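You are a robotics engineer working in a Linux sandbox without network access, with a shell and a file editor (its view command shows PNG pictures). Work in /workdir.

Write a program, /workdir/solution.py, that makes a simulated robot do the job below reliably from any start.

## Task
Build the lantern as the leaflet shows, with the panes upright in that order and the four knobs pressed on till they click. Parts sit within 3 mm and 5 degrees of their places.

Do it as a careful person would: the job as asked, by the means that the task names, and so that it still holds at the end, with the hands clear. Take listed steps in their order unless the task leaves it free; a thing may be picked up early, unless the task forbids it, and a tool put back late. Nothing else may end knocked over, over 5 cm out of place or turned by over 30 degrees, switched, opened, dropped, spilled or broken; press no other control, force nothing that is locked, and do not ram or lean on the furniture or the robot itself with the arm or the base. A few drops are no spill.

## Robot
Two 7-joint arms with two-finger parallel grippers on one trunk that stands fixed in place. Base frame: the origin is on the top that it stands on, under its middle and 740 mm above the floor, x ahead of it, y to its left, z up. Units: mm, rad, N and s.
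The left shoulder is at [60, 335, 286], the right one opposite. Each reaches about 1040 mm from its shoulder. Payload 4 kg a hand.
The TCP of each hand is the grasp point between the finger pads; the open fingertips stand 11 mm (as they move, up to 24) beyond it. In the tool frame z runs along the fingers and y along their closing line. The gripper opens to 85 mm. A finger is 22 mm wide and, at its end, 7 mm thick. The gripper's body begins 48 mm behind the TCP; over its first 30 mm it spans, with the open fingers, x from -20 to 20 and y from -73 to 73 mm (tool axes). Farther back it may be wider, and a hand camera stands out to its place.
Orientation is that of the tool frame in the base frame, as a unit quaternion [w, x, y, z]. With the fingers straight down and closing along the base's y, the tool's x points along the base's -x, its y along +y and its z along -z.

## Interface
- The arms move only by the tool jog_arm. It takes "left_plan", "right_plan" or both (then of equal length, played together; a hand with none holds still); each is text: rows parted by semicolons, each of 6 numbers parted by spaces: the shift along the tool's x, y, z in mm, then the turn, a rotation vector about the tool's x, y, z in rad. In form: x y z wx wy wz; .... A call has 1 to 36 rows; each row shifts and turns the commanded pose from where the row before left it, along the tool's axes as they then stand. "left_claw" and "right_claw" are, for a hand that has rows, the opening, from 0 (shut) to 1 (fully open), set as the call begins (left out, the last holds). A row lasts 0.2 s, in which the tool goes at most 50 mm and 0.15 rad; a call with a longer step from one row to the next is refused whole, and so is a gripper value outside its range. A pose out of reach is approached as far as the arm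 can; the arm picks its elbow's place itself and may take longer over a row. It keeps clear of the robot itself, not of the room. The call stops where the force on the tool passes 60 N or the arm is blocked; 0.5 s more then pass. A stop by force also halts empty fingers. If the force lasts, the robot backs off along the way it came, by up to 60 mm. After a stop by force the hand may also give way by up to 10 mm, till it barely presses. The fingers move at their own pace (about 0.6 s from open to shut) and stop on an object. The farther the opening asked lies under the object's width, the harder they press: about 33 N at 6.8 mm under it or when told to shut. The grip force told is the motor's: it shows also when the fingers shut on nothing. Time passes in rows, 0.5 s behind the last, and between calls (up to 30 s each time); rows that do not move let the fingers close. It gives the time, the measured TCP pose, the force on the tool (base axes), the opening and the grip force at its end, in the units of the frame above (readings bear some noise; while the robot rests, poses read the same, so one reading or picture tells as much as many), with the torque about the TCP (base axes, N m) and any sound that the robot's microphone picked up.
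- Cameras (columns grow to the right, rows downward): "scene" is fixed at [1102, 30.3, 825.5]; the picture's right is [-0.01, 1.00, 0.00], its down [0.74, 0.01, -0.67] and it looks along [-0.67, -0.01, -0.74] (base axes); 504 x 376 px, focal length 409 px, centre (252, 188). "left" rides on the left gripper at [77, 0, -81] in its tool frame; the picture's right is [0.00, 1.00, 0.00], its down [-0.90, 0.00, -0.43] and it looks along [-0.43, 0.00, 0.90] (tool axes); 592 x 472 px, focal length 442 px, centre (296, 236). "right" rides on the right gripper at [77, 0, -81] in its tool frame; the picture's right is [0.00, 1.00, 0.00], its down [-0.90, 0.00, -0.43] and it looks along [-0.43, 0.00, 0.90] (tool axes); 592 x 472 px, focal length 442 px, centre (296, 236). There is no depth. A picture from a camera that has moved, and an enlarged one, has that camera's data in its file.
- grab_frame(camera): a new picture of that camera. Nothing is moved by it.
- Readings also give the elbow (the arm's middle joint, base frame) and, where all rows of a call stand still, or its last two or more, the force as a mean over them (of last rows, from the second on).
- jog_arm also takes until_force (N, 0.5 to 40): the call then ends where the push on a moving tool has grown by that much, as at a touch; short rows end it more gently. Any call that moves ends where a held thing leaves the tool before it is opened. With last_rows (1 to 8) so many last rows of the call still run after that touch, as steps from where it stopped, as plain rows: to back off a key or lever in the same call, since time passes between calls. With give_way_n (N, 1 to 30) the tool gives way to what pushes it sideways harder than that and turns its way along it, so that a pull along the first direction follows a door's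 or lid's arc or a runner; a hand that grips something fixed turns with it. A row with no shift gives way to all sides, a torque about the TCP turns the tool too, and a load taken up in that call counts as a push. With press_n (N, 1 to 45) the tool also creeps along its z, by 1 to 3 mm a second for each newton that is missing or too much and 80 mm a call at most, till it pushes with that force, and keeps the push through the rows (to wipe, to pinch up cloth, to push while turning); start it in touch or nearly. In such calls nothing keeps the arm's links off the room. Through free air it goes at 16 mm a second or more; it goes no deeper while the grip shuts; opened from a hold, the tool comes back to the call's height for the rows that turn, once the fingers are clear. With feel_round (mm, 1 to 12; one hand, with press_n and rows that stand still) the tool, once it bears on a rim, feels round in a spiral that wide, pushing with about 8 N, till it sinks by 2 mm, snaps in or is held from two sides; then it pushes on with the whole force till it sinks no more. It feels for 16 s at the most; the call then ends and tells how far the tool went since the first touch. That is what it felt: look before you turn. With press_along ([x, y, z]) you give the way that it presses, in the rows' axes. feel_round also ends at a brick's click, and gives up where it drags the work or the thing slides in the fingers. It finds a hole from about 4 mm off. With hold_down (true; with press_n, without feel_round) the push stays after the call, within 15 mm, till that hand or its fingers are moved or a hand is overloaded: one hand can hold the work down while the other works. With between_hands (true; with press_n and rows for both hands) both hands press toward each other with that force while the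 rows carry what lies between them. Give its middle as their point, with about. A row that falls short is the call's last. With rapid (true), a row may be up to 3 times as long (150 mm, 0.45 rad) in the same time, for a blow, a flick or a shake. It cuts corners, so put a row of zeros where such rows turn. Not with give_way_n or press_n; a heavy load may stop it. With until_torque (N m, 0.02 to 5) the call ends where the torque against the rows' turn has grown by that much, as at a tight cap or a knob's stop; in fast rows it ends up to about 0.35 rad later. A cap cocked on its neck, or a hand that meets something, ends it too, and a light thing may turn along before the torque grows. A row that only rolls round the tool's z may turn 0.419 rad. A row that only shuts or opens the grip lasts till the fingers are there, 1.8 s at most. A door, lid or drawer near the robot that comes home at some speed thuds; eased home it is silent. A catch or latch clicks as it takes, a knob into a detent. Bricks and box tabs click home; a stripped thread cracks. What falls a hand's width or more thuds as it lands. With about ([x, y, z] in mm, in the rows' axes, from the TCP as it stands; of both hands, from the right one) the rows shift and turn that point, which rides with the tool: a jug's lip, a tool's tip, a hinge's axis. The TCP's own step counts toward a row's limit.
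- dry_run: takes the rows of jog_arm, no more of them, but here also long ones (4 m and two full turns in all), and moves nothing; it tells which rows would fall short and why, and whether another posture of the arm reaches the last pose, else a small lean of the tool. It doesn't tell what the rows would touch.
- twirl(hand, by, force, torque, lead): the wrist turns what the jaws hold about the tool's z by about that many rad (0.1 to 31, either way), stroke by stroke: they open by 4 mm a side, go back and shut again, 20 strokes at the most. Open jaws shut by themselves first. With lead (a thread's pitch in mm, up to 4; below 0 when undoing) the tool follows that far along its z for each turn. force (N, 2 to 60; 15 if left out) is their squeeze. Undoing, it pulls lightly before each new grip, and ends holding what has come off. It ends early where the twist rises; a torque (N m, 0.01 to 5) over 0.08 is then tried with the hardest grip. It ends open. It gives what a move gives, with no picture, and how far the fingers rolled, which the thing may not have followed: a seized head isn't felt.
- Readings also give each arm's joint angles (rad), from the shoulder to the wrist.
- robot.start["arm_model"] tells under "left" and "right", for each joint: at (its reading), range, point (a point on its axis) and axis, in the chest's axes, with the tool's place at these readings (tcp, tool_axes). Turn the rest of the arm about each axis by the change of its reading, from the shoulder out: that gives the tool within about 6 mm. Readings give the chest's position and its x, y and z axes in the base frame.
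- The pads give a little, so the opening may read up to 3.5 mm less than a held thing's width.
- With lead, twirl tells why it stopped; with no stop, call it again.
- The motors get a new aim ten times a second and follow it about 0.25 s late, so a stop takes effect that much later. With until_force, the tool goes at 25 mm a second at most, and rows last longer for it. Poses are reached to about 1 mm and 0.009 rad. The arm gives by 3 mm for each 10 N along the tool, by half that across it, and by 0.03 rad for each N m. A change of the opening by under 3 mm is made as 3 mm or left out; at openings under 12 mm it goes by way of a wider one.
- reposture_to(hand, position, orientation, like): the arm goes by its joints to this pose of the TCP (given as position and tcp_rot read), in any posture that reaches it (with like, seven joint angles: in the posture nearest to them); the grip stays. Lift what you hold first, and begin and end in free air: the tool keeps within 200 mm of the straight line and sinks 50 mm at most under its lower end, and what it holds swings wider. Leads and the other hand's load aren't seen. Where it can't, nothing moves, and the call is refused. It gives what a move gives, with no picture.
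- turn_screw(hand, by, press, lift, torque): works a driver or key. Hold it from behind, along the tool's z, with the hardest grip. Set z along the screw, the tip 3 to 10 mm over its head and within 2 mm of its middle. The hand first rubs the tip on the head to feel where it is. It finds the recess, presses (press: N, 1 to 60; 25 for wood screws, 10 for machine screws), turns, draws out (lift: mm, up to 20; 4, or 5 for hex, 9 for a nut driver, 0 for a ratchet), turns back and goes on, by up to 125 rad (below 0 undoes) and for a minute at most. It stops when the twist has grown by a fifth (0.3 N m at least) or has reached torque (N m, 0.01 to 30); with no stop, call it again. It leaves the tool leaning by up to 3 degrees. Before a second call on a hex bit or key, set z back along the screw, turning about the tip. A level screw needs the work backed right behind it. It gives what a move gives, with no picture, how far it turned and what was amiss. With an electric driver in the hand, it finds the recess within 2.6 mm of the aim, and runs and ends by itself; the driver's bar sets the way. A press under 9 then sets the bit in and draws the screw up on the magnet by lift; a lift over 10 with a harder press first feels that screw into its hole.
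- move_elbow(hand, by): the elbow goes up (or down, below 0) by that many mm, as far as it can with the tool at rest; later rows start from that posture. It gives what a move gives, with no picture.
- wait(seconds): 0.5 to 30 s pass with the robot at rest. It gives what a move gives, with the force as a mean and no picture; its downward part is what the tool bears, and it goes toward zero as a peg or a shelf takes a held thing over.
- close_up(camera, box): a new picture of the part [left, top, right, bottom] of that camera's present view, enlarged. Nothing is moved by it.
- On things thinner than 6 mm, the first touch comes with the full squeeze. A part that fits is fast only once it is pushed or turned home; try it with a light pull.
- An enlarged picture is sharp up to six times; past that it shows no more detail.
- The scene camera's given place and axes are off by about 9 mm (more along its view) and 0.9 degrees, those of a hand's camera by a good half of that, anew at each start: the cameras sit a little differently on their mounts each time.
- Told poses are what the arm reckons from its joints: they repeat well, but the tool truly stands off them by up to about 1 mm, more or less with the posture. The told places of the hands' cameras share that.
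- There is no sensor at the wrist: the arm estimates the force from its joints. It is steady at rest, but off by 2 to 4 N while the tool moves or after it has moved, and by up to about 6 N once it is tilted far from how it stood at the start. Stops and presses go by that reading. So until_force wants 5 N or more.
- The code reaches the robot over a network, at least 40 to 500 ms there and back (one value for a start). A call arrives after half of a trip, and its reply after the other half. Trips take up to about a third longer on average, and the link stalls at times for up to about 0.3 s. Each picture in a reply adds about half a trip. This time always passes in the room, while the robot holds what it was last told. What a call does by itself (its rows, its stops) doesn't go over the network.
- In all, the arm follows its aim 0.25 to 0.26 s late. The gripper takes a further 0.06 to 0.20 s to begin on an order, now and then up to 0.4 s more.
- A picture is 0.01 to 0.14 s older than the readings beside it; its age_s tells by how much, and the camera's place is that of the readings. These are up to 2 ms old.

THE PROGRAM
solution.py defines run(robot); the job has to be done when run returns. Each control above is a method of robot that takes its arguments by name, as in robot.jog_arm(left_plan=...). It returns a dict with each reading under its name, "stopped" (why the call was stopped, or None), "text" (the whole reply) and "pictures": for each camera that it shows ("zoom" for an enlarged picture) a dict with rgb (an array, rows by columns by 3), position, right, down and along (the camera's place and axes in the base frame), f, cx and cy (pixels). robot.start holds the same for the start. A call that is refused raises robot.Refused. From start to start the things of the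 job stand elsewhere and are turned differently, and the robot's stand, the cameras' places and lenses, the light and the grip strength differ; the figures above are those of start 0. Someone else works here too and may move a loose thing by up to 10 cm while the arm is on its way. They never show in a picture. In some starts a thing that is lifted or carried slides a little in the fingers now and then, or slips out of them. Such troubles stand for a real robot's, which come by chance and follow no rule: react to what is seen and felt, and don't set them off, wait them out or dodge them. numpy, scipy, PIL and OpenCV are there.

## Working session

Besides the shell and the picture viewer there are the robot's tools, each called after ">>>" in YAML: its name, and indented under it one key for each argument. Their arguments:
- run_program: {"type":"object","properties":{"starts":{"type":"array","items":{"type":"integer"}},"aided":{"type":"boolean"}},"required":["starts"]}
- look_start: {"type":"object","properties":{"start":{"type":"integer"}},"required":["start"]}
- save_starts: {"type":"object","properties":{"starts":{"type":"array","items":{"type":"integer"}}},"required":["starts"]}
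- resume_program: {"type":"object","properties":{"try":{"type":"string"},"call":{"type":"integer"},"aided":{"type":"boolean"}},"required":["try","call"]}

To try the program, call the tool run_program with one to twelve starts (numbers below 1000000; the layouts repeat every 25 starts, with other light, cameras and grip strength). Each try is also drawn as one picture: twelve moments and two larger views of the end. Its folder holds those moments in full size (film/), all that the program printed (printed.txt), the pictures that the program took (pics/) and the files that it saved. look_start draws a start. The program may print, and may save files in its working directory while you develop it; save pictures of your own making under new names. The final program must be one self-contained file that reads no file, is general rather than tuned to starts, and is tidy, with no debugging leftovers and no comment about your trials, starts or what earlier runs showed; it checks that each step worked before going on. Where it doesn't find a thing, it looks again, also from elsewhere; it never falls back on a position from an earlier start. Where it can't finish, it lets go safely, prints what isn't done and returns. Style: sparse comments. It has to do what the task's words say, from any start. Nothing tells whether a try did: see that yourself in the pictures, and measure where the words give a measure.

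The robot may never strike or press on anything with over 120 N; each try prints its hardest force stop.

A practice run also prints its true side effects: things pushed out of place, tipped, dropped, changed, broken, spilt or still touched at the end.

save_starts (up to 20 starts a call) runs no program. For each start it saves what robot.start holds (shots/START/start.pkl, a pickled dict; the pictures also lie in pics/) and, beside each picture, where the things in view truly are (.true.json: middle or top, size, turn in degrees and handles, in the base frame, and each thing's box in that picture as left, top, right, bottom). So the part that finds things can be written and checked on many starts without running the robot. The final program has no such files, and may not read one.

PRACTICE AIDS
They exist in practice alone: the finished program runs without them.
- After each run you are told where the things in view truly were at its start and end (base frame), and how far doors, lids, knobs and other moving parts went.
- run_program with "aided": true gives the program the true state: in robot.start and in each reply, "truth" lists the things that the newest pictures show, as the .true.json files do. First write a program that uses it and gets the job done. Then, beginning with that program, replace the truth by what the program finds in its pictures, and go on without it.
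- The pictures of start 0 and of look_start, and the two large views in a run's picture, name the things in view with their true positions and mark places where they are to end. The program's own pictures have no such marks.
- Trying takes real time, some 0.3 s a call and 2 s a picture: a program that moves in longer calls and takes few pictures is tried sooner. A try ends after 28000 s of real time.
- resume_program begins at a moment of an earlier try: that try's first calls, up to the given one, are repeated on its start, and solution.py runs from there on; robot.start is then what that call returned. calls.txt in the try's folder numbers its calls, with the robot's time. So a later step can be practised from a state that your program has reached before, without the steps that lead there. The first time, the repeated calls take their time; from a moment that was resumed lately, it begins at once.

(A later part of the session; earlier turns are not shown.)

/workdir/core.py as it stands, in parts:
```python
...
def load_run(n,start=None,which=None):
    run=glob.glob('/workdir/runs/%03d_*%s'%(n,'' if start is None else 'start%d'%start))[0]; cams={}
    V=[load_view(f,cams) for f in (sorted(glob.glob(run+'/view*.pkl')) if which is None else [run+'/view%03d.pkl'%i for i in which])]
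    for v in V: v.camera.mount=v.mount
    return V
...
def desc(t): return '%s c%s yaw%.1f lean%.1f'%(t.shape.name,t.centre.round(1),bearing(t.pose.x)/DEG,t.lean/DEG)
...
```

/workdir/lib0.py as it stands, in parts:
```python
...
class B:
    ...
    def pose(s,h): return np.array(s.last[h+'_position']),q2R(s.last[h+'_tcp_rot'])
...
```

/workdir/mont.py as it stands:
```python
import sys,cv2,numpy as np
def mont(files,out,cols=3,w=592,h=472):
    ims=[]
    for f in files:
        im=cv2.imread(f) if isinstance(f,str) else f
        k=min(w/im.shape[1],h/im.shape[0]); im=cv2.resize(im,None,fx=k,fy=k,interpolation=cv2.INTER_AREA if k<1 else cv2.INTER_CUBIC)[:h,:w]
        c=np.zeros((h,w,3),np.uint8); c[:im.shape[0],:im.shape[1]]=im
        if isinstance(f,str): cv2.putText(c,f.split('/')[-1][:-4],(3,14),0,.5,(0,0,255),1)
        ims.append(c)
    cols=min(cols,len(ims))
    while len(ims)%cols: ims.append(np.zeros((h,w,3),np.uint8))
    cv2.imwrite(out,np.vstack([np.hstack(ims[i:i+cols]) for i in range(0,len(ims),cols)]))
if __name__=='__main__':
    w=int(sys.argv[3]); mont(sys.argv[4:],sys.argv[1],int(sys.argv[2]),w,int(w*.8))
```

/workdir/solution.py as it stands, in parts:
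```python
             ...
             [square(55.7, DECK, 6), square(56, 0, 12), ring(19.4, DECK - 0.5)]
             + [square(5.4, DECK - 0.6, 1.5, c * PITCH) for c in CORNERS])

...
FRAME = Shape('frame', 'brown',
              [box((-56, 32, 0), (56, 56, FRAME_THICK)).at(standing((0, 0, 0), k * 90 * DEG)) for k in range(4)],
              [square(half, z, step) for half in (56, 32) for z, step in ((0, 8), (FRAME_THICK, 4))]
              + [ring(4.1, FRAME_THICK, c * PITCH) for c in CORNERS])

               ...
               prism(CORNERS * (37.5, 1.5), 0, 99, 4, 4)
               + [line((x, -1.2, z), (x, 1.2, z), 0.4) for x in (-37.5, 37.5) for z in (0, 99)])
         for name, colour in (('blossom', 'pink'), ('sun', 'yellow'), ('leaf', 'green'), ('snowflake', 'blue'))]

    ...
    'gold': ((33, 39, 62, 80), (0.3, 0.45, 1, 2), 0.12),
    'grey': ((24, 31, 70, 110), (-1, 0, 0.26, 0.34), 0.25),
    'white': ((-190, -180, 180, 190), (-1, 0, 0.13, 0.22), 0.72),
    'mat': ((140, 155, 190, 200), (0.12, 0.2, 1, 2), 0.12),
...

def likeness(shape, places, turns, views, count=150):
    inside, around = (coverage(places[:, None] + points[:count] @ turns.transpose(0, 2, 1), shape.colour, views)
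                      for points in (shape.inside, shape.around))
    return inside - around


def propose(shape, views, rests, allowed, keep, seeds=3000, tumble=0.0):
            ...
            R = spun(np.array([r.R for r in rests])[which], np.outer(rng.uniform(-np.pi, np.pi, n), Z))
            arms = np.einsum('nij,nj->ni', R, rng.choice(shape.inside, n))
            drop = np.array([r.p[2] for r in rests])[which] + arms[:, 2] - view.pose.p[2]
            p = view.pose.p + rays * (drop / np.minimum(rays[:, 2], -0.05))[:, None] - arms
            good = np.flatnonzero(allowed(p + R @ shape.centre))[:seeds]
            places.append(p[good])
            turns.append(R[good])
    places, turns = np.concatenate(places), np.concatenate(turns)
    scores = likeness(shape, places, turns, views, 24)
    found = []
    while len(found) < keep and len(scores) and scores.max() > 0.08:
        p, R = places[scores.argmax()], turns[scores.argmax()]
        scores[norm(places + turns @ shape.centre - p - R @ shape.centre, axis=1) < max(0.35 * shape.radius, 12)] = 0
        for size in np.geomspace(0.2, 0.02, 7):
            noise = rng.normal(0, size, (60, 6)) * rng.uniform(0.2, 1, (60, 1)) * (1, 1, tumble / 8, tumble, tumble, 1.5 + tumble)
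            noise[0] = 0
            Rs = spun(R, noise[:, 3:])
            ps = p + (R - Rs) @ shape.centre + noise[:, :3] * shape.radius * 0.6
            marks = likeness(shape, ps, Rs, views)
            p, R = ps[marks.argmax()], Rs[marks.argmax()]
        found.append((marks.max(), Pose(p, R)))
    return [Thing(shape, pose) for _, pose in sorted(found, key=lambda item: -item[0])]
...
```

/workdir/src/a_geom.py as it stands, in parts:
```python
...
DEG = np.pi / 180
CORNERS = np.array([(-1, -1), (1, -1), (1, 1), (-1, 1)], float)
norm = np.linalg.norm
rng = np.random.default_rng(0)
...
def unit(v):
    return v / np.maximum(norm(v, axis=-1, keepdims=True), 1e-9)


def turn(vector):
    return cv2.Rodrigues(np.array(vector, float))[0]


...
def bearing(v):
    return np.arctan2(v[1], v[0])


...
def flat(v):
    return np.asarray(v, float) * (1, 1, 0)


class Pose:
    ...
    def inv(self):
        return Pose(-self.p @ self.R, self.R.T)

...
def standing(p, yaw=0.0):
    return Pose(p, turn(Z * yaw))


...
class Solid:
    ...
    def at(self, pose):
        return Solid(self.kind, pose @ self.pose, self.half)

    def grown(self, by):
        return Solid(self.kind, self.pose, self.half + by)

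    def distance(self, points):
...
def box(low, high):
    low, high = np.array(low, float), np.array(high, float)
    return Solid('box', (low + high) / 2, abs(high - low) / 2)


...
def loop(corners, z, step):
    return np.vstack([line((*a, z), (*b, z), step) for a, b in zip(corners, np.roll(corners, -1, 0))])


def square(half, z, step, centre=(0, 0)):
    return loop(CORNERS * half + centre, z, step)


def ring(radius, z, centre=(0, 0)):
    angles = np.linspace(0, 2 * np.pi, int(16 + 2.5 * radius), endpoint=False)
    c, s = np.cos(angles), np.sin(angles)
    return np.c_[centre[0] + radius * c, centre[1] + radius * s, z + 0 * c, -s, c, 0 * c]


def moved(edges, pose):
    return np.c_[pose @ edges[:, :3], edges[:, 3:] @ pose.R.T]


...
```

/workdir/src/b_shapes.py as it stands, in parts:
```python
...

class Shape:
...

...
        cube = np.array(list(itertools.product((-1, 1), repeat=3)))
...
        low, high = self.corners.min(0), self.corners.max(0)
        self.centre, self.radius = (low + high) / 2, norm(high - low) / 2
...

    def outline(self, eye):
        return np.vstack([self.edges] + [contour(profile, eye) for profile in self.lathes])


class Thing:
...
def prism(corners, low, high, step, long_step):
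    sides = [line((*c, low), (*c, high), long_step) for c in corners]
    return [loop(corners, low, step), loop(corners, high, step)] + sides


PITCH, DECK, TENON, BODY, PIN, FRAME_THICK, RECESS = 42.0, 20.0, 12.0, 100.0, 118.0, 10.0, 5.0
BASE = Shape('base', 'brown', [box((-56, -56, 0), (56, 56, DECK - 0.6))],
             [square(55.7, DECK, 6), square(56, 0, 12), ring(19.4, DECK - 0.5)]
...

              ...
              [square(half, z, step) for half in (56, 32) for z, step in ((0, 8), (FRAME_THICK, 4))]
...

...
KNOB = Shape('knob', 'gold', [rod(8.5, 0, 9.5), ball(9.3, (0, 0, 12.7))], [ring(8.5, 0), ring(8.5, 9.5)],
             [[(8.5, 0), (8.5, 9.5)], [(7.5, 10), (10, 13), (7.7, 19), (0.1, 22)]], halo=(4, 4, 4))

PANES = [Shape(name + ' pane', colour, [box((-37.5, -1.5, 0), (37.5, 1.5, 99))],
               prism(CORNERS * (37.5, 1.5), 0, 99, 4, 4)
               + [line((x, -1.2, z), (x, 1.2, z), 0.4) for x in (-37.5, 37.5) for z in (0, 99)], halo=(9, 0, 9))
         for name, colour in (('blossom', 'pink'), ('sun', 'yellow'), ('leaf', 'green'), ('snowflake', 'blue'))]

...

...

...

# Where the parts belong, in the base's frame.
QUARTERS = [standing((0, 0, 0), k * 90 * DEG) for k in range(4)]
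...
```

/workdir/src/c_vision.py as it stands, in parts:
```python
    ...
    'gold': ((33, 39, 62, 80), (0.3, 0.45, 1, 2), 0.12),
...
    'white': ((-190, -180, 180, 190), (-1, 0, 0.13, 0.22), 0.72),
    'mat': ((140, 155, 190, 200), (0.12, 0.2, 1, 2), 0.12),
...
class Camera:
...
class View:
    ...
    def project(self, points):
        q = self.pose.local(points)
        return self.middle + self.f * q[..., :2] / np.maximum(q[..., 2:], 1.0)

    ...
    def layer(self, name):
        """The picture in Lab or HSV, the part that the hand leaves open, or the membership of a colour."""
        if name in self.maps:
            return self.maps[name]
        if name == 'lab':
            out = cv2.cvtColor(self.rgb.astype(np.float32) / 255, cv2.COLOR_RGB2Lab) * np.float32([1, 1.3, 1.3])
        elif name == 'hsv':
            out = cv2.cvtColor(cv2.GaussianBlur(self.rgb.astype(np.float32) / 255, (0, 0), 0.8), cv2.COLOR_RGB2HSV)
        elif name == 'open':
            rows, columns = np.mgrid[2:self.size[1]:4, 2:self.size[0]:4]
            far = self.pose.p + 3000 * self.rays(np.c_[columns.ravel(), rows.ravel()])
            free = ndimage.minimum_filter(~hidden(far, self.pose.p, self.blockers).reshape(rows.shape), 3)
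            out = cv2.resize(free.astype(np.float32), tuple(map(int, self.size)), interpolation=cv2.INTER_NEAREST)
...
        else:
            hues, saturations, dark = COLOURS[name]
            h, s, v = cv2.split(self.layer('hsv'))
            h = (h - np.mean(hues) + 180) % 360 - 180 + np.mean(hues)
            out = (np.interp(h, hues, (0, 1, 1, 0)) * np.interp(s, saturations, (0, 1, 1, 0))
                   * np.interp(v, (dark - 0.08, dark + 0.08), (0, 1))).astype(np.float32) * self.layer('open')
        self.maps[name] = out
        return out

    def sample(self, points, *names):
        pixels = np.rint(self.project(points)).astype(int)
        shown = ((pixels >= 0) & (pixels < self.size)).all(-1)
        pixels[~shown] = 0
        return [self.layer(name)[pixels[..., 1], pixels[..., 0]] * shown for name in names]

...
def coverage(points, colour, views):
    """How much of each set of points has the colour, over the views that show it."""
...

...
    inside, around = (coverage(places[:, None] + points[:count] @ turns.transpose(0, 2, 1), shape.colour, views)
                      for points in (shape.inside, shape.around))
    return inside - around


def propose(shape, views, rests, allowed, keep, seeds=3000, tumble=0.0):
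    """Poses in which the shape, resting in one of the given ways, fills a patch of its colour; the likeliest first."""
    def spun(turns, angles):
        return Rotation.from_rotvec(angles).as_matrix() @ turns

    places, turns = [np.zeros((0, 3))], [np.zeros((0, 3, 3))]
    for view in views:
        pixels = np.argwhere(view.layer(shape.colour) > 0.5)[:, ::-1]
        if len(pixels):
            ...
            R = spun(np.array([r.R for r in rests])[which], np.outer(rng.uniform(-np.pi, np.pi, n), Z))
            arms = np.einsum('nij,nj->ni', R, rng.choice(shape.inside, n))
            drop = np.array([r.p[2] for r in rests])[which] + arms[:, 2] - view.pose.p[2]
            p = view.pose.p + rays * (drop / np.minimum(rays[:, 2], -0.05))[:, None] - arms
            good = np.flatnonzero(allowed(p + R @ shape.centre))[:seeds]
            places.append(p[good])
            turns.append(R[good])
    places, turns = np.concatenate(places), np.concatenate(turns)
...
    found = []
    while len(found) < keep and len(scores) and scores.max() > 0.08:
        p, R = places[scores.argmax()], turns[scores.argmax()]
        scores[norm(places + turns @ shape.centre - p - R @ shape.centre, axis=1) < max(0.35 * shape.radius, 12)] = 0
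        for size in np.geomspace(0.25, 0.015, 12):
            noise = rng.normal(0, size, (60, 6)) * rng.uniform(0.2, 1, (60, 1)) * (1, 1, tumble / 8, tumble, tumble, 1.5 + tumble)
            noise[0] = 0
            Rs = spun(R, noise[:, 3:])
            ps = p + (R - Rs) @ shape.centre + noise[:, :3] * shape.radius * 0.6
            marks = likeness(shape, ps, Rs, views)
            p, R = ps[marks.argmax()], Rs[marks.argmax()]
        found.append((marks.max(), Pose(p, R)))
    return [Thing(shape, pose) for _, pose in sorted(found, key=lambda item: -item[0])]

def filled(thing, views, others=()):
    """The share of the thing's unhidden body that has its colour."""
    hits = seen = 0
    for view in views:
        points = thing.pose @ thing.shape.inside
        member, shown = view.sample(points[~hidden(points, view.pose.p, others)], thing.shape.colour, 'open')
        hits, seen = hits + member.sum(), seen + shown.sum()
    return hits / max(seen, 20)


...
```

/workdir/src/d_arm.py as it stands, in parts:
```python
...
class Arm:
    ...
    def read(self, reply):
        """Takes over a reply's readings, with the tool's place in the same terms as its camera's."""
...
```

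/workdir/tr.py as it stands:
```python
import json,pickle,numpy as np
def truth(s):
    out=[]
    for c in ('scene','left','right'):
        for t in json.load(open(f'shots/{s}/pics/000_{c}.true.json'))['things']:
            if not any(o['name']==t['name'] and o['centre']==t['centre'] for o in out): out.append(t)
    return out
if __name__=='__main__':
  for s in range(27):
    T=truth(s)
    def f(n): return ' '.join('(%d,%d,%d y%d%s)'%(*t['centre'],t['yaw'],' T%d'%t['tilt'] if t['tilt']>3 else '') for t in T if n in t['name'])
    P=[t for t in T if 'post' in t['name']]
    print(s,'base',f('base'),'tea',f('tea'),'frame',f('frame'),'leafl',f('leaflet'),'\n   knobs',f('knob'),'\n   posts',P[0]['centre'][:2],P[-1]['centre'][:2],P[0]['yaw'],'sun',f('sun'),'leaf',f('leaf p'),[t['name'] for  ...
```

View /workdir/v/a.png

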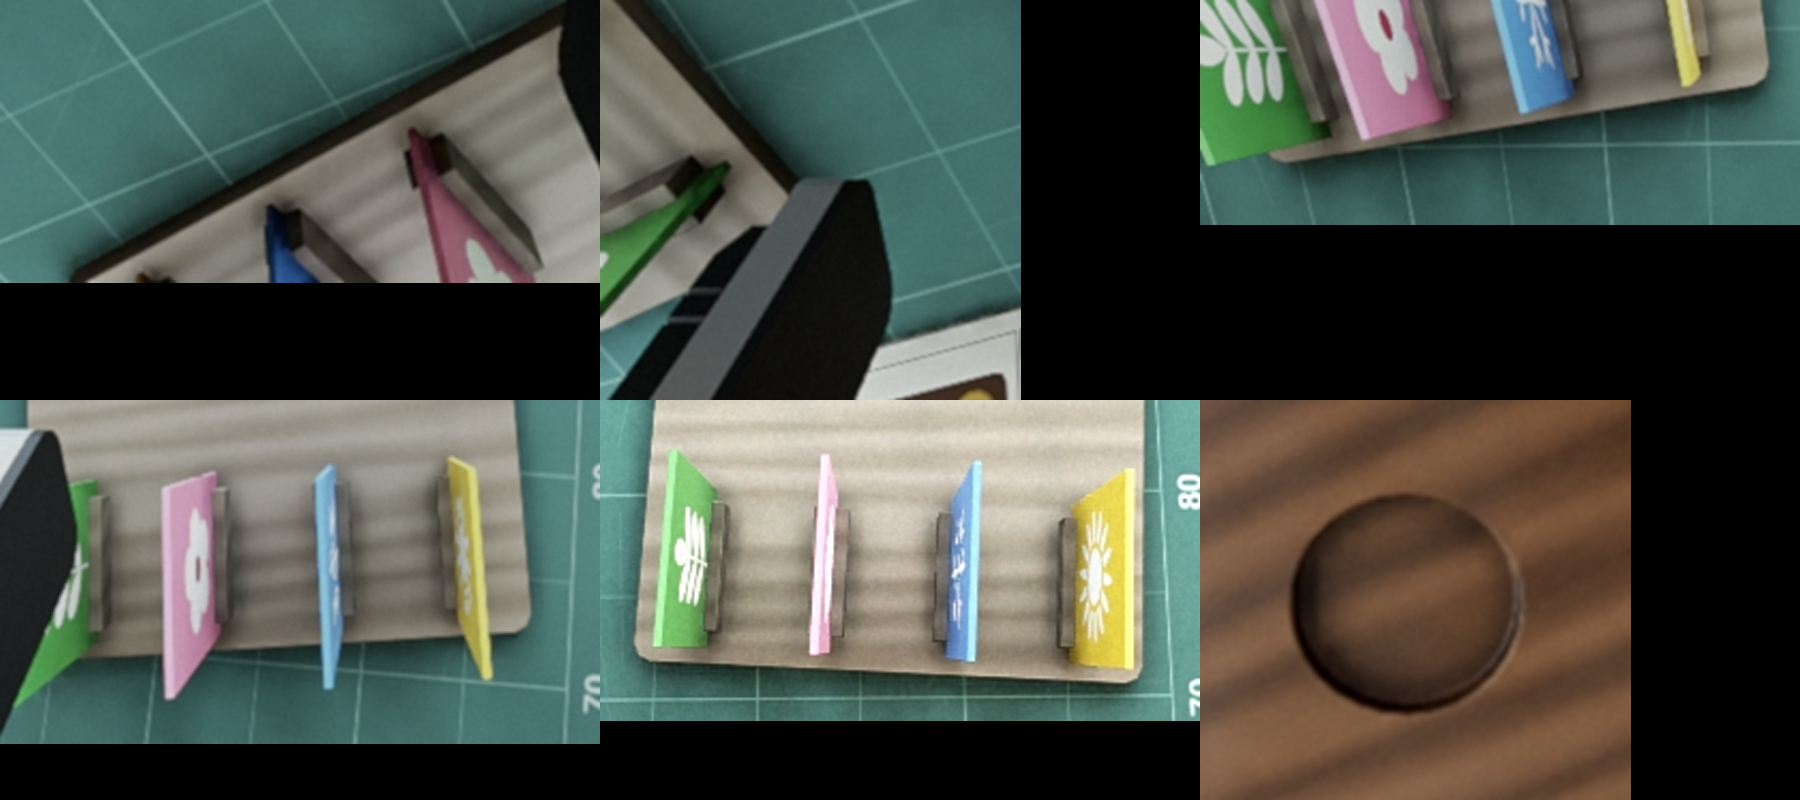

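```bash
cd /workdir && python3 - <<'E'
s=open('src/b_shapes.py').read()
a=s.index('class Shape:'); b=s.index('    def outline')
s=s[:a]+'''class Shape:
    """What a thing is made of: solids, sharp edges and turned surfaces. The solids of a stand have another colour."""

    def __init__(self, name, colour, solids, edges, lathes=(), halo=(7, 7, 7), stand=()):
        self.name, self.colour, self.solids, self.lathes = name, colour, solids + list(stand), lathes
        self.edges = np.vstack(edges)
        cube = np.array(list(itertools.product((-1, 1), repeat=3)))
        self.corners = np.vstack([s.pose @ (cube * s.half) for s in self.solids])
        low, high = self.corners.min(0), self.corners.max(0)
        self.centre, self.radius = (low + high) / 2, norm(high - low) / 2
        body = self.corners[:8 * len(solids)]
        cloud = rng.uniform(body.min(0) - halo, body.max(0) + halo, (30000, 3))
        gap = np.min([s.distance(cloud) for s in solids], axis=0) / max(halo)
        self.inside, self.around = cloud[gap < 0][:200], cloud[(gap > 0.5) & (gap < 1)][:200]

'''+s[b:]
s=s.replace("""+ [square(5.4, DECK - 0.6, 1.5, c * PITCH) for c in CORNERS])""","""+ [square(5.4, DECK - 0.6, 1.5, c * PITCH) for c in CORNERS], halo=(14, 14, 0))""")
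s=s.replace("""+ [ring(4.1, FRAME_THICK, c * PITCH) for c in CORNERS])""","""+ [ring(4.1, FRAME_THICK, c * PITCH) for c in CORNERS], halo=(12, 12, 0))""")
s=s.replace("halo=4)","halo=(4, 4, 4))")
s=s.replace("for z in (0, 99)])\n","for z in (0, 99)], halo=(9, 0, 9))\n")
a=s.index('RACK_HOLES ='); b=s.index('# Where the parts belong')
s=s[:a]+'''RACK_HOLES = [Pose((x, 75, 16)) for x in (-78, -26, 26, 78)]
POST_RACK = Shape('post rack', 'tan', [box((-8, -8, 0), (8, 8, BODY)).at(hole) for hole in RACK_HOLES],
                  [loop(CORNERS * (110, 120), z, 6) for z in (0, 16)]
                  + [moved(e, hole) for hole in RACK_HOLES for e in prism(CORNERS * 8, 0, BODY, 5, 12)],
                  halo=(12, 12, 0), stand=[box((-110, -120, 0), (110, 120, 16))])

RACK_SLOTS = [Pose((-75, y, 9)) for y in (-87, -29, 29, 87)]
PANE_RACK = Shape('pane rack', 'stained', [PANES[0].solids[0].at(slot) for slot in RACK_SLOTS],
                  [square(120, z, 6) for z in (0, 9)]
                  + [moved(e, slot) for slot in RACK_SLOTS for e in prism(CORNERS * (37.5, 1.5), 0, 99, 15, 15)],
                  halo=(16, 0, 16), stand=[box((-120, -120, 0), (120, 120, 9))]
                  + [box((-30, 2 * s, 0), (30, 8 * s, 16)).at(slot) for slot in RACK_SLOTS for s in (-1, 1)])

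LEAFLET = Shape('leaflet', 'paper', [box((-210, 0, -3), (210, 297, 0))],
                [loop(CORNERS * (210, 148.5) + (0, 148.5), 0, 10)], halo=(30, 30, 0))
LEAFLET_REST = Pose((0, 0, 2), turn(X * 62 * DEG))

'''+s[b:]
open('src/b_shapes.py','w').write(s)

s=open('src/c_vision.py').read()
s=s.replace("""    'grey': ((24, 31, 70, 110), (-1, 0, 0.26, 0.34), 0.25),
""","""    'paper': ((-190, -180, 180, 190), (-1, 0, 0.13, 0.22), 0.6),
""")
s=s.replace("""        else:
            hues,""","""        elif name == 'stained':
            out = np.max([self.layer(pane.colour) for pane in PANES], axis=0)
        else:
            hues,""")
s=s.replace("scores = likeness(shape, places, turns, views, 24)","scores = likeness(shape, places, turns, views, 40)")
s=s.replace("def likeness(shape, places, turns, views, count=150):","def likeness(shape, places, turns, views, count=200):")
s=s.replace("np.geomspace(0.2, 0.02, 7)","np.geomspace(0.25, 0.015, 12)")
open('src/c_vision.py','w').write(s)
E
cat > t.py <<'E'
from core import *
from tr import truth
import os,time
def err(t,tp,sym):
    d=tp.inv()@t.pose; return '%3.0f/%3.0f'%(norm(d.p),((bearing(d.x)/DEG+sym/2)%sym-sym/2))
for s in sorted(int(x) for x in os.listdir('shots'))[:30]:
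    st=pickle.load(open(f'shots/{s}/start.pkl','rb')); T={t['name']:t for t in truth(s)}
    v=View(st['pictures']['scene'],Camera('scene')); t0=time.time()
    tp=lambda n: standing(flat(T[n]['centre']),T[n]['yaw']*DEG)
    ok=lambda p:(p[:,0]>100)&(p[:,0]<1000)&(abs(p[:,1])<450)
    L=propose(LEAFLET,[v],[LEAFLET_REST],ok,3,seeds=6000)
    o=[s,'leaf',[err(c,tp('lantern leaflet')@Pose((0,-96,0))@LEAFLET_REST,360) for c in L[:2]]]
    v.blockers=[x.grown(4) for x in L[0].solids]; v.maps={}
    for sh,n,sym in((BASE,'lantern base',90),(POST_RACK,'lantern post board',180),(PANE_RACK,'lantern pane board',180)):
        C=propose(sh,[v],[Pose()],ok,3,seeds=4000)
        k=Pose(sh.inside.mean(0)*(1,1,0))
        if n in T: o+=[sh.name,[err(Thing(sh,c.pose@k),tp(n)@k,sym) for c in C[:2]]]
    print(*o,round(time.time()-t0,1))
E
python3 t.py
```

```text
0 leaf ['213/-141', '146/-31'] base ['  8/ -0', '  7/  1'] pane rack ['  9/ -0', ' 11/ -2'] 0.5
1 leaf ['160/-114', '136/-11'] base [' 16/ -2', ' 23/  0'] pane rack [' 15/ 16', ' 25/  0'] 0.4
2 leaf [' 28/  3', ' 45/  5'] base [' 22/  3', ' 32/ -1'] post rack [' 72/-36', '490/ 41'] 0.4
3 leaf [' 13/ -0', '151/-57'] base ['  5/ -0', '  7/  1'] pane rack ['115/-74', '103/ 17'] 0.4
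4 leaf [' 54/  3', '217/-156'] base [' 31/  1', '451/-24'] 0.4
5 leaf [' 19/  3', '187/-57'] base [' 28/  2', ' 28/  1'] 0.4
6 leaf [' 32/  7', '246/-131'] base ['  9/ -2', '  9/ -3'] post rack [' 66/-37', '600/ 49'] 0.4Traceback (most recent call last):
  File "/workdir/t.py", line 12, in <module>
    o=[s,'leaf',[err(c,tp('lantern leaflet')@Pose((0,-96,0))@LEAFLET_REST,360) for c in L[:2]]]
                       ~~^^^^^^^^^^^^^^^^^^^
  File "/workdir/t.py", line 9, in <lambda>
    tp=lambda n: standing(flat(T[n]['centre']),T[n]['yaw']*DEG)
                               ~^^^
KeyError: 'lantern leaflet'
```

```bash
cd /workdir && cat > t.py <<'E'
from core import *
ims=[]
for s in (9,24,6):
    v=load_run(12,s,[0])[0]
    ims.append(v.rgb[:,:,::-1].copy())
    ims.append((np.dstack([v.layer('paper'),v.layer('mat'),v.layer('brown')])*255).astype(np.uint8))
    ims.append((np.dstack([v.layer('stained'),v.layer('gold'),v.layer('tan')])*255).astype(np.uint8))
mont(ims,'v/a.png',3,600,448)
E
python3 t.py
```

```text
(no output)
```

View /workdir/v/a.png

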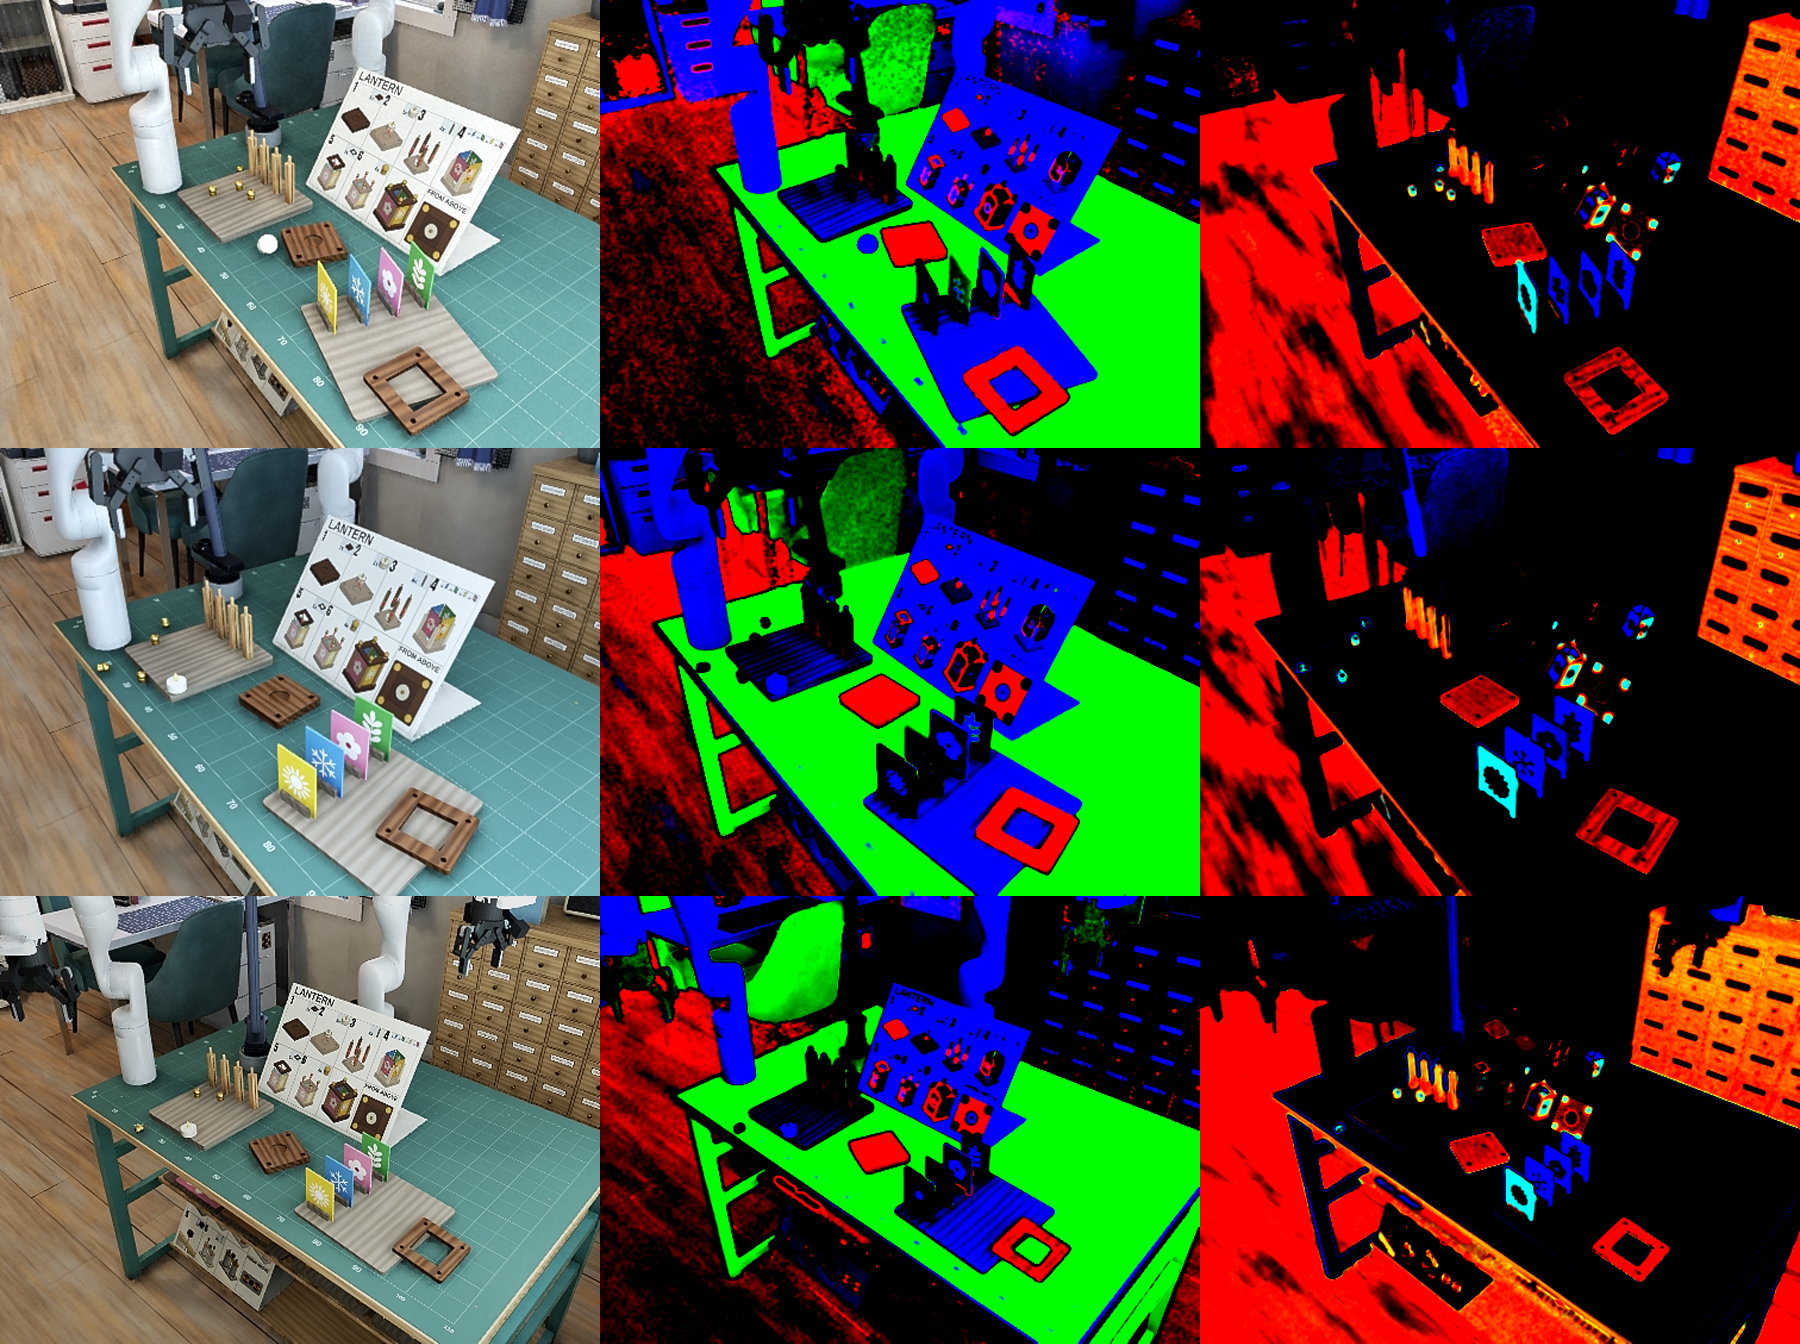

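```bash
cd /workdir && python3 - <<'E'
s=open('src/c_vision.py').read()
a=s.index('def propose('); b=s.index('def filled(')
s=s[:a]+'''def propose(shape, views, rests, allowed, keep, tumble=0.0):
    """Poses in which the shape, resting in one of the given ways, fills a patch of its colour; the likeliest first."""
    def spun(turns, angles):
        return Rotation.from_rotvec(angles).as_matrix() @ turns

    core, n = shape.inside.mean(0), 40000
    places, turns = [np.zeros((0, 3))], [np.zeros((0, 3, 3))]
    for view in views:
        pixels = np.argwhere(view.layer(shape.colour) > 0.5)[:, ::-1]
        if len(pixels):
            rays = view.rays(rng.choice(pixels, n))
            which = rng.integers(len(rests), size=n)
            R = spun(np.array([r.R for r in rests])[which], np.outer(rng.uniform(-np.pi, np.pi, n), Z))
            arms = np.einsum('nij,nj->ni', R, rng.choice(shape.inside, n))
            drop = np.array([r.p[2] for r in rests])[which] + arms[:, 2] - view.pose.p[2]
            p = view.pose.p + rays * (drop / np.minimum(rays[:, 2], -0.05))[:, None] - arms
            good = np.flatnonzero(allowed(p + R @ core))[:12000 // len(views)]
            places.append(p[good])
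            turns.append(R[good])
    places, turns = np.concatenate(places), np.concatenate(turns)
    if not len(places):
        return []
    order = np.argsort(-likeness(shape, places, turns, views, 50))
    cells = np.floor(np.c_[(places + turns @ core)[:, :2] / max(0.4 * shape.radius, 25), turns[:, :2, 0], turns[:, 2, 2] + 0.5])
    best = order[np.sort(np.unique(cells[order], axis=0, return_index=True)[1])[:20 + 12 * keep]]
    places, turns = places[best], turns[best]
    for size in np.geomspace(0.3, 0.015, 14):
        noise = rng.normal(0, size, (len(places), 16, 6)) * np.linspace(0, 1, 16)[:, None]
        noise = noise.reshape(-1, 6) * (1, 1, tumble / 8, tumble, tumble, 1.5 + tumble)
        p, R = places.repeat(16, 0), turns.repeat(16, 0)
        Rs = spun(R, noise[:, 3:])
        ps = p + (R - Rs) @ core + noise[:, :3] * shape.radius * 0.6
        marks = likeness(shape, ps, Rs, views, 120).reshape(-1, 16)
        best = 16 * np.arange(len(places)) + marks.argmax(1)
        places, turns = ps[best], Rs[best]
    found = []
    for k in np.argsort(-marks.max(1)):
        pose = Pose(places[k], turns[k])
        if marks[k].max() > 0.1 and all(norm(pose @ core - other.pose @ core) > 17 for other in found):
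            found.append(Thing(shape, pose))
    return found[:keep]


'''+s[b:]
open('src/c_vision.py','w').write(s)
E
cat > t.py <<'E'
from core import *
from tr import truth
import os,time
def err(t,tp,sym):
    d=tp.inv()@t.pose; return '%3.0f/%3.0f'%(norm(d.p),((bearing(d.x)/DEG+sym/2)%sym-sym/2))
for s in sorted(int(x) for x in os.listdir('shots'))[:25]:
    st=pickle.load(open(f'shots/{s}/start.pkl','rb')); TT=truth(s); T={t['name']:t for t in TT}
    v=View(st['pictures']['scene'],Camera('scene')); t0=time.time()
    tp=lambda n: standing(flat(np.mean([t['centre'] for t in TT if t['name'].endswith(n)],0)),[t['yaw'] for t in TT if t['name'].endswith(n)][0]*DEG)
    ok=lambda p:(p[:,0]>100)&(p[:,0]<1000)&(abs(p[:,1])<450)
    L=propose(LEAFLET,[v],[LEAFLET_REST],ok,3)
    o=[s,'leaf',[err(c,tp('leaflet')@Pose((0,-96,0))@LEAFLET_REST,360) for c in L[:2]] if 'lantern leaflet' in T else desc(L[0])]
    v.blockers=[x.grown(4) for x in L[0].solids]; v.maps={}
    for sh,n,sym in((BASE,'base',90),(POST_RACK,'post',180),(PANE_RACK,'pane',180),(FRAME,'frame',90)):
        C=propose(sh,[v],[Pose(Z*9*(sh is FRAME))],ok,3)
        k=Pose(sh.inside.mean(0)*(1,1,0))
        o+=[sh.name,[err(Thing(sh,c.pose@k),tp(n),sym) for c in C[:2]]]
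    print(*o,round(time.time()-t0,1))
E
python3 t.py
```

```text
0 leaf [' 18/  1', '227/-148'] base [' 12/ -0', '359/ 44'] post rack ['858/-88', ' 14/ -0'] pane rack [' 11/  1', ' 51/  1'] frame [' 14/ -0', '357/-45'] 1.7
1 leaf [' 82/ -7', '477/-28'] base [' 11/  2', '399/-19'] post rack [' 26/  0', ' 92/-36'] pane rack ['123/ 77', ' 48/ 14'] frame [' 11/  1', '351/-39'] 1.6
2 leaf [' 20/  8', ' 18/  2'] base [' 19/  6', '393/-41'] post rack [' 12/  2', ' 47/  1'] pane rack [' 98/  6', ' 45/  1'] frame [' 10/ -0', '370/ 42'] 1.5
3 leaf ['  5/  2', ' 38/  8'] base [' 13/ -1', '393/ 11'] post rack [' 32/ -0', '108/-43'] pane rack ['128/-70', '109/  8'] frame [' 16/  2', '375/-10'] 1.7
4 leaf [' 23/  1', ' 50/  1'] base [' 29/  1', '452/-25'] post rack ['631/-63', ' 19/  1'] pane rack [' 28/  2', ' 79/ 18'] frame [' 25/ -1', '423/ 23'] 1.6
5 leaf [' 19/  1', '219/-147'] base [' 24/  2', '317/-41'] post rack [' 44/ -1', ' 26/  1'] pane rack ['144/-59', ' 75/ -6'] frame [' 23/ -1', '342/ 42'] 1.7
6 leaf [' 18/  2', ' 35/  6'] base ['  9/ -3', '433/ 17'] post rack [' 32/  4', ' 53/  3'] pane rack ['122/ -1', ' 58/  2'] frame ['  9/ -2', '427/-24'] 1.7
7 leaf leaflet c[411.3 181.4 132.4] yaw-130.2 lean62.0 base ['  6/ -0', '330/-28'] post rack ['679/ 44', '681/  9'] pane rack [' 56/ -1', '  7/ -2'] frame [' 14/ -1', '331/ 30'] 1.7
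8 leaf [' 55/  1', '124/ 12'] base [' 34/  2', '351/  9'] post rack ['625/ 37', '631/ 42'] pane rack [' 85/ -7', ' 29/ -6'] frame [' 28/ -2', '315/ -9'] 1.6
9 leaf [' 32/  3', '  9/  1'] base ['  2/  1', '379/ 15'] post rack [' 50/-32', ' 53/  2'] pane rack [' 11/ -2', ' 72/-21'] frame [' 15/ -0', '372/-13'] 1.6
10 leaf ['348/-176', '367/-174'] base [' 33/ -3', ' 13/ 11'] post rack ['287/ -3', '320/ -6'] pane rack [' 20/ -6', ' 45/ -2'] frame [' 16/ -1', '400/ 32'] 1.6
11 leaf [' 14/  3', '336/-174'] base [' 22/  2', '324/-37'] post rack ['548/-51', '533/-48'] pane rack [' 19/-28', ' 74/  0'] frame [' 15/  1', '350/ 44'] 1.5
12 leaf ['179/-12', '357/-178'] base [' 16/ -1', '393/-30'] post rack [' 33/-31', ' 10/  2'] pane rack [' 14/-25', '113/-55'] frame [' 14/ -1', '389/ 26'] 1.7
13 leaf leaflet c[254.  213.6 132.4] yaw-126.0 lean62.0 base [' 35/ -1', '393/-10'] post rack [' 72/-33', '672/ -1'] pane rack [' 29/ -3', ' 43/  0'] frame [' 25/ -0', '425/ 12'] 1.6
14 leaf leaflet c[182.4 262.  132.4] yaw66.7 lean62.0 base [' 11/ -0', '332/-18'] post rack ['724/-76', ' 70/  6'] pane rack [' 10/ -1', '129/-65'] frame [' 14/  2', '343/ 14'] 1.6
15 leaf [' 95/-13', ' 59/-180'] base ['  7/  4', '232/ -7'] post rack ['325/ 60', ' 52/  2'] pane rack [' 64/ 68', '116/-67'] frame [' 12/  1', '297/-24'] 1.7
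16 leaf [' 68/ -4', '145/ 50'] base [' 12/  9', '335/ 20'] post rack [' 56/-33', '584/-62'] pane rack ['  7/-22', ' 42/ 24'] frame [' 19/  1', '336/-34'] 1.6
17 leaf ['578/152', '494/145'] base [' 16/ -4', ' 29/  3'] post rack [' 26/  1', ' 71/  0'] pane rack [' 16/ -3', ' 49/ -2'] frame [' 13/ -1', '332/ 17'] 1.5
18 leaf ['283/-176', '276/-177'] base [' 13/ -7', '286/ 43'] post rack ['698/ 49', '663/-62'] pane rack ['  4/ -0', ' 60/  2'] frame [' 11/  1', '307/ 43'] 1.5
19 leaf ['320/-175', ' 99/  2'] base [' 24/ -3', '370/ -5'] post rack ['586/-63', '639/-67'] pane rack [' 20/ -4', ' 45/ -1'] frame [' 21/  0', '347/  3'] 1.5
20 leaf ['295/-179', ' 41/  1'] base [' 21/  0', '339/ 15'] post rack [' 23/-34', '318/-11'] pane rack ['141/-61', ' 20/ -3'] frame [' 18/ -1', '303/-12'] 1.5
21 leaf leaflet c[304.7 318.1 132.4] yaw-25.3 lean62.0 base [' 31/ -1', '351/-15'] post rack ['397/-20', '385/-20'] pane rack ['147/-30', ' 19/ -5'] frame [' 29/  0', '396/ 16'] 1.7
22 leaf ['308/-174', '298/-173'] base [' 18/ -3', '308/ 10'] post rack ['309/-12', '327/ -9'] pane rack [' 13/  4', ' 27/-11'] frame [' 21/ -1', '305/-12'] 1.6
23 leaf [' 45/  7', '265/-132'] base [' 22/ -1', ' 11/ 19'] post rack ['  9/  1', ' 68/  7'] pane rack ['130/  3', '160/-58'] frame [' 24/  1', '385/-28'] 1.7
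24 leaf [' 85/  7', ' 31/  5'] base [' 15/ -2', '372/ 14'] post rack ['621/-59', ' 97/-28'] pane rack ['148/ 38', ' 58/ 11'] frame [' 13/ -1', '388/-11'] 1.6
```

```bash
cd /workdir && python3 - <<'E'
s=open('src/c_vision.py').read()
s=s.replace("""        elif name == 'stained':""","""        elif name == 'lines':
            lab = cv2.GaussianBlur(self.layer('lab'), (0, 0), 0.7)
            slope = ((np.gradient(lab, axis=0) - 1j * np.gradient(lab, axis=1)) ** 2).sum(2)
            out = ndimage.gaussian_filter(slope / (abs(slope) + 25) * self.layer('open'), 1.8)
        elif name == 'stained':""")
s=s.replace('''"""The picture in Lab or HSV, the part that the hand leaves open, or the membership of a colour."""''','''"""The picture in Lab or HSV, its unblocked part, its lines (as doubled angles) or the membership of a colour."""''')
a=s.index('def likeness('); b=s.index('def propose(')
s=s[:a]+'''def likeness(shape, places, turns, views, count):
    """How well the colours and lines of the views speak for the shape in each of the poses."""
    def placed(points):
        return places[:, None] + points[:count] @ turns.transpose(0, 2, 1)

    marks = sum(weight * coverage(placed(points), colour, views) for points, colour, weight in shape.cues)
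    edges = shape.edges[::len(shape.edges) // count + 1]
    points, ahead = placed(edges[:, :3]), placed(edges[:, :3] + edges[:, 3:])
    for view in views:
        way = unit(view.project(ahead) - view.project(points)) @ (1, -1j)
        marks += (view.sample(points, 'lines')[0] * way ** 2).real.mean(1) * 1.5 / len(views)
    return marks


'''+s[b:]
open('src/c_vision.py','w').write(s)
s=open('src/b_shapes.py').read()
s=s.replace("""cloud[(gap > 0.5) & (gap < 1)][:200]
""","""cloud[(gap > 0.5) & (gap < 1)][:200]
        self.cues = [(self.inside, colour, 1), (self.around, colour, -1)]
        if stand:
            rim = rng.permutation(loop(CORNERS * stand[0].half[:2], 0, 15)[:, :3])
            self.cues += [(stand[0].pose @ (rim * size), 'mat', weight) for size, weight in ((0.85, -1), (1.15, 1))]
""")
open('src/b_shapes.py','w').write(s)
E
python3 t.py
```

```text
0 leaf [' 10/ -1', '158/154'] base [' 13/  1', '363/-43'] post rack ['  9/ -1', '108/-84'] pane rack [' 10/  2', '102/-89'] frame [' 14/  0', '358/ 45'] 3.6
1 leaf [' 13/ -0', ' 38/  2'] base [' 13/  2', '400/-18'] post rack [' 24/  3', '122/-77'] pane rack [' 10/  1', '116/-90'] frame [' 20/  1', '373/ 21'] 3.2
2 leaf [' 23/ -2', '591/-11'] base [' 23/  2', '394/-41'] post rack [' 36/  2', '138/-84'] pane rack [' 15/  3', '114/ 86'] frame [' 11/  1', '380/-44'] 3.0
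3 leaf [' 13/ -0', '141/130'] base [' 12/  2', '394/ 10'] post rack [' 27/  0', '121/-88'] pane rack ['105/-89', ' 11/ -0'] frame [' 16/  3', '374/-11'] 3.5
4 leaf [' 31/  0', ' 45/  2'] base [' 29/  0', '451/-28'] post rack [' 45/  1', '140/-87'] pane rack ['123/-90', ' 25/  0'] frame [' 27/  2', '430/ 25'] 3.2
5 leaf [' 28/ -0', '615/-14'] base [' 25/  1', '318/-42'] post rack [' 13/ -0', ' 98/ 88'] pane rack [' 20/  1', ' 83/-89'] frame [' 22/  1', '341/ 43'] 3.6
6 leaf ['  6/ -1', '171/-15'] base ['  7/ -0', ' 13/ -1'] post rack ['  5/ -1', '112/-86'] pane rack ['  1/  2', '471/-85'] frame [' 12/  1', '422/-21'] 3.6
7 leaf leaflet c[391.1 154.3 132.4] yaw-130.9 lean62.0 base ['  6/  1', '335/-30'] post rack ['  4/ -0', '115/ 87'] pane rack ['  3/  1', '441/-88'] frame [' 10/  1', '329/ 32'] 3.6
8 leaf [' 37/ -1', ' 31/179'] base [' 34/  2', '350/  6'] post rack [' 38/ -3', ' 47/-18'] pane rack [' 29/ -2', ' 98/ 88'] frame [' 30/ -0', '318/ -8'] 3.4
9 leaf ['  7/  1', ' 58/ -1'] base ['  3/  0', '379/ 18'] post rack ['  8/ -0', '117/-87'] pane rack [' 11/ -0', '438/-72'] frame [' 13/  1', '375/-15'] 3.4
10 leaf [' 39/  1', '588/ -5'] base [' 34/ -1', '384/-31'] post rack [' 26/  1', ' 10/-13'] pane rack [' 16/ -0', ' 77/-26'] frame [' 16/  2', '399/ 32'] 3.3
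11 leaf [' 18/  0', '318/-34'] base [' 22/  2', '332/-43'] post rack [' 16/  2', ' 97/-86'] pane rack [' 15/ -0', ' 95/ 89'] frame [' 20/  1', '358/ 43'] 3.1
12 leaf [' 14/ -0', ' 83/ -1'] base [' 14/  1', '391/-25'] post rack [' 11/ -0', '101/-84'] pane rack ['  9/  1', ' 25/ -3'] frame [' 14/ -0', ' 13/ -4'] 3.5
13 leaf leaflet c[214.3 210.9 132.4] yaw48.3 lean62.0 base [' 33/  1', '397/ -9'] post rack [' 31/ -1', ' 77/-87'] pane rack [' 21/ -1', '537/ 12'] frame [' 25/ -0', '425/ 12'] 3.5
14 leaf leaflet c[256.6 234.8 132.4] yaw42.8 lean62.0 base [' 10/ -0', '334/-17'] post rack [' 14/ -1', '103/-88'] pane rack ['  8/ -0', '101/-90'] frame [' 14/  1', '334/ 16'] 3.4
15 leaf ['  3/ -1', '  6/180'] base ['  7/  0', '298/ 23'] post rack ['  5/  1', '573/-85'] pane rack ['  4/ -2', ' 99/-90'] frame [' 11/  1', '295/-24'] 3.5
16 leaf [' 13/ -1', ' 31/  1'] base [' 10/  1', '335/ 21'] post rack [' 23/  1', '110/-80'] pane rack [' 13/  1', '123/ 85'] frame [' 19/  0', '327/-17'] 3.7
17 leaf [' 11/  1', '594/151'] base [' 11/  2', '363/-16'] post rack [' 22/  1', '167/  2'] pane rack [' 14/  1', '120/-90'] frame [' 15/  1', '342/ 18'] 3.2
18 leaf ['  7/ -0', '  1/180'] base [' 13/ -0', '285/-41'] post rack ['  4/ -1', ' 96/-87'] pane rack [' 11/ -0', '103/-88'] frame [' 11/  1', '310/ 40'] 3.3
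19 leaf [' 32/  0', ' 87/ -0'] base [' 24/ -1', '377/ -4'] post rack [' 21/  1', '105/-86'] pane rack [' 18/ -1', '104/ 88'] frame [' 20/  0', '353/  3'] 3.2
20 leaf [' 19/ -1', '109/  1'] base [' 22/ -0', '348/ 13'] post rack [' 28/  0', '122/-85'] pane rack [' 15/  1', ' 27/ -5'] frame [' 19/  1', '303/-12'] 3.3
21 leaf leaflet c[661.  -93.6 132.4] yaw-135.3 lean62.0 base [' 30/  1', '353/-15'] post rack [' 30/  1', ' 95/-84'] pane rack [' 24/ -0', '101/ 89'] frame [' 28/  2', '396/ 17'] 3.6
22 leaf [' 22/  0', '140/152'] base [' 21/ -1', '307/ 12'] post rack [' 15/ -0', '460/ 88'] pane rack [' 15/  1', ' 96/-89'] frame [' 21/  2', '305/-12'] 3.1
23 leaf ['355/-180', ' 33/  2'] base [' 21/  0', '366/ 28'] post rack [' 14/  1', '103/-87'] pane rack [' 15/  0', '511/  6'] frame [' 23/  1', '379/-29'] 3.6
24 leaf [' 14/  2', '407/-27'] base [' 15/ -1', '372/ 12'] post rack [' 15/ -1', '111/-88'] pane rack ['  5/  2', '108/ 86'] frame [' 13/  1', '388/-12'] 3.5
```

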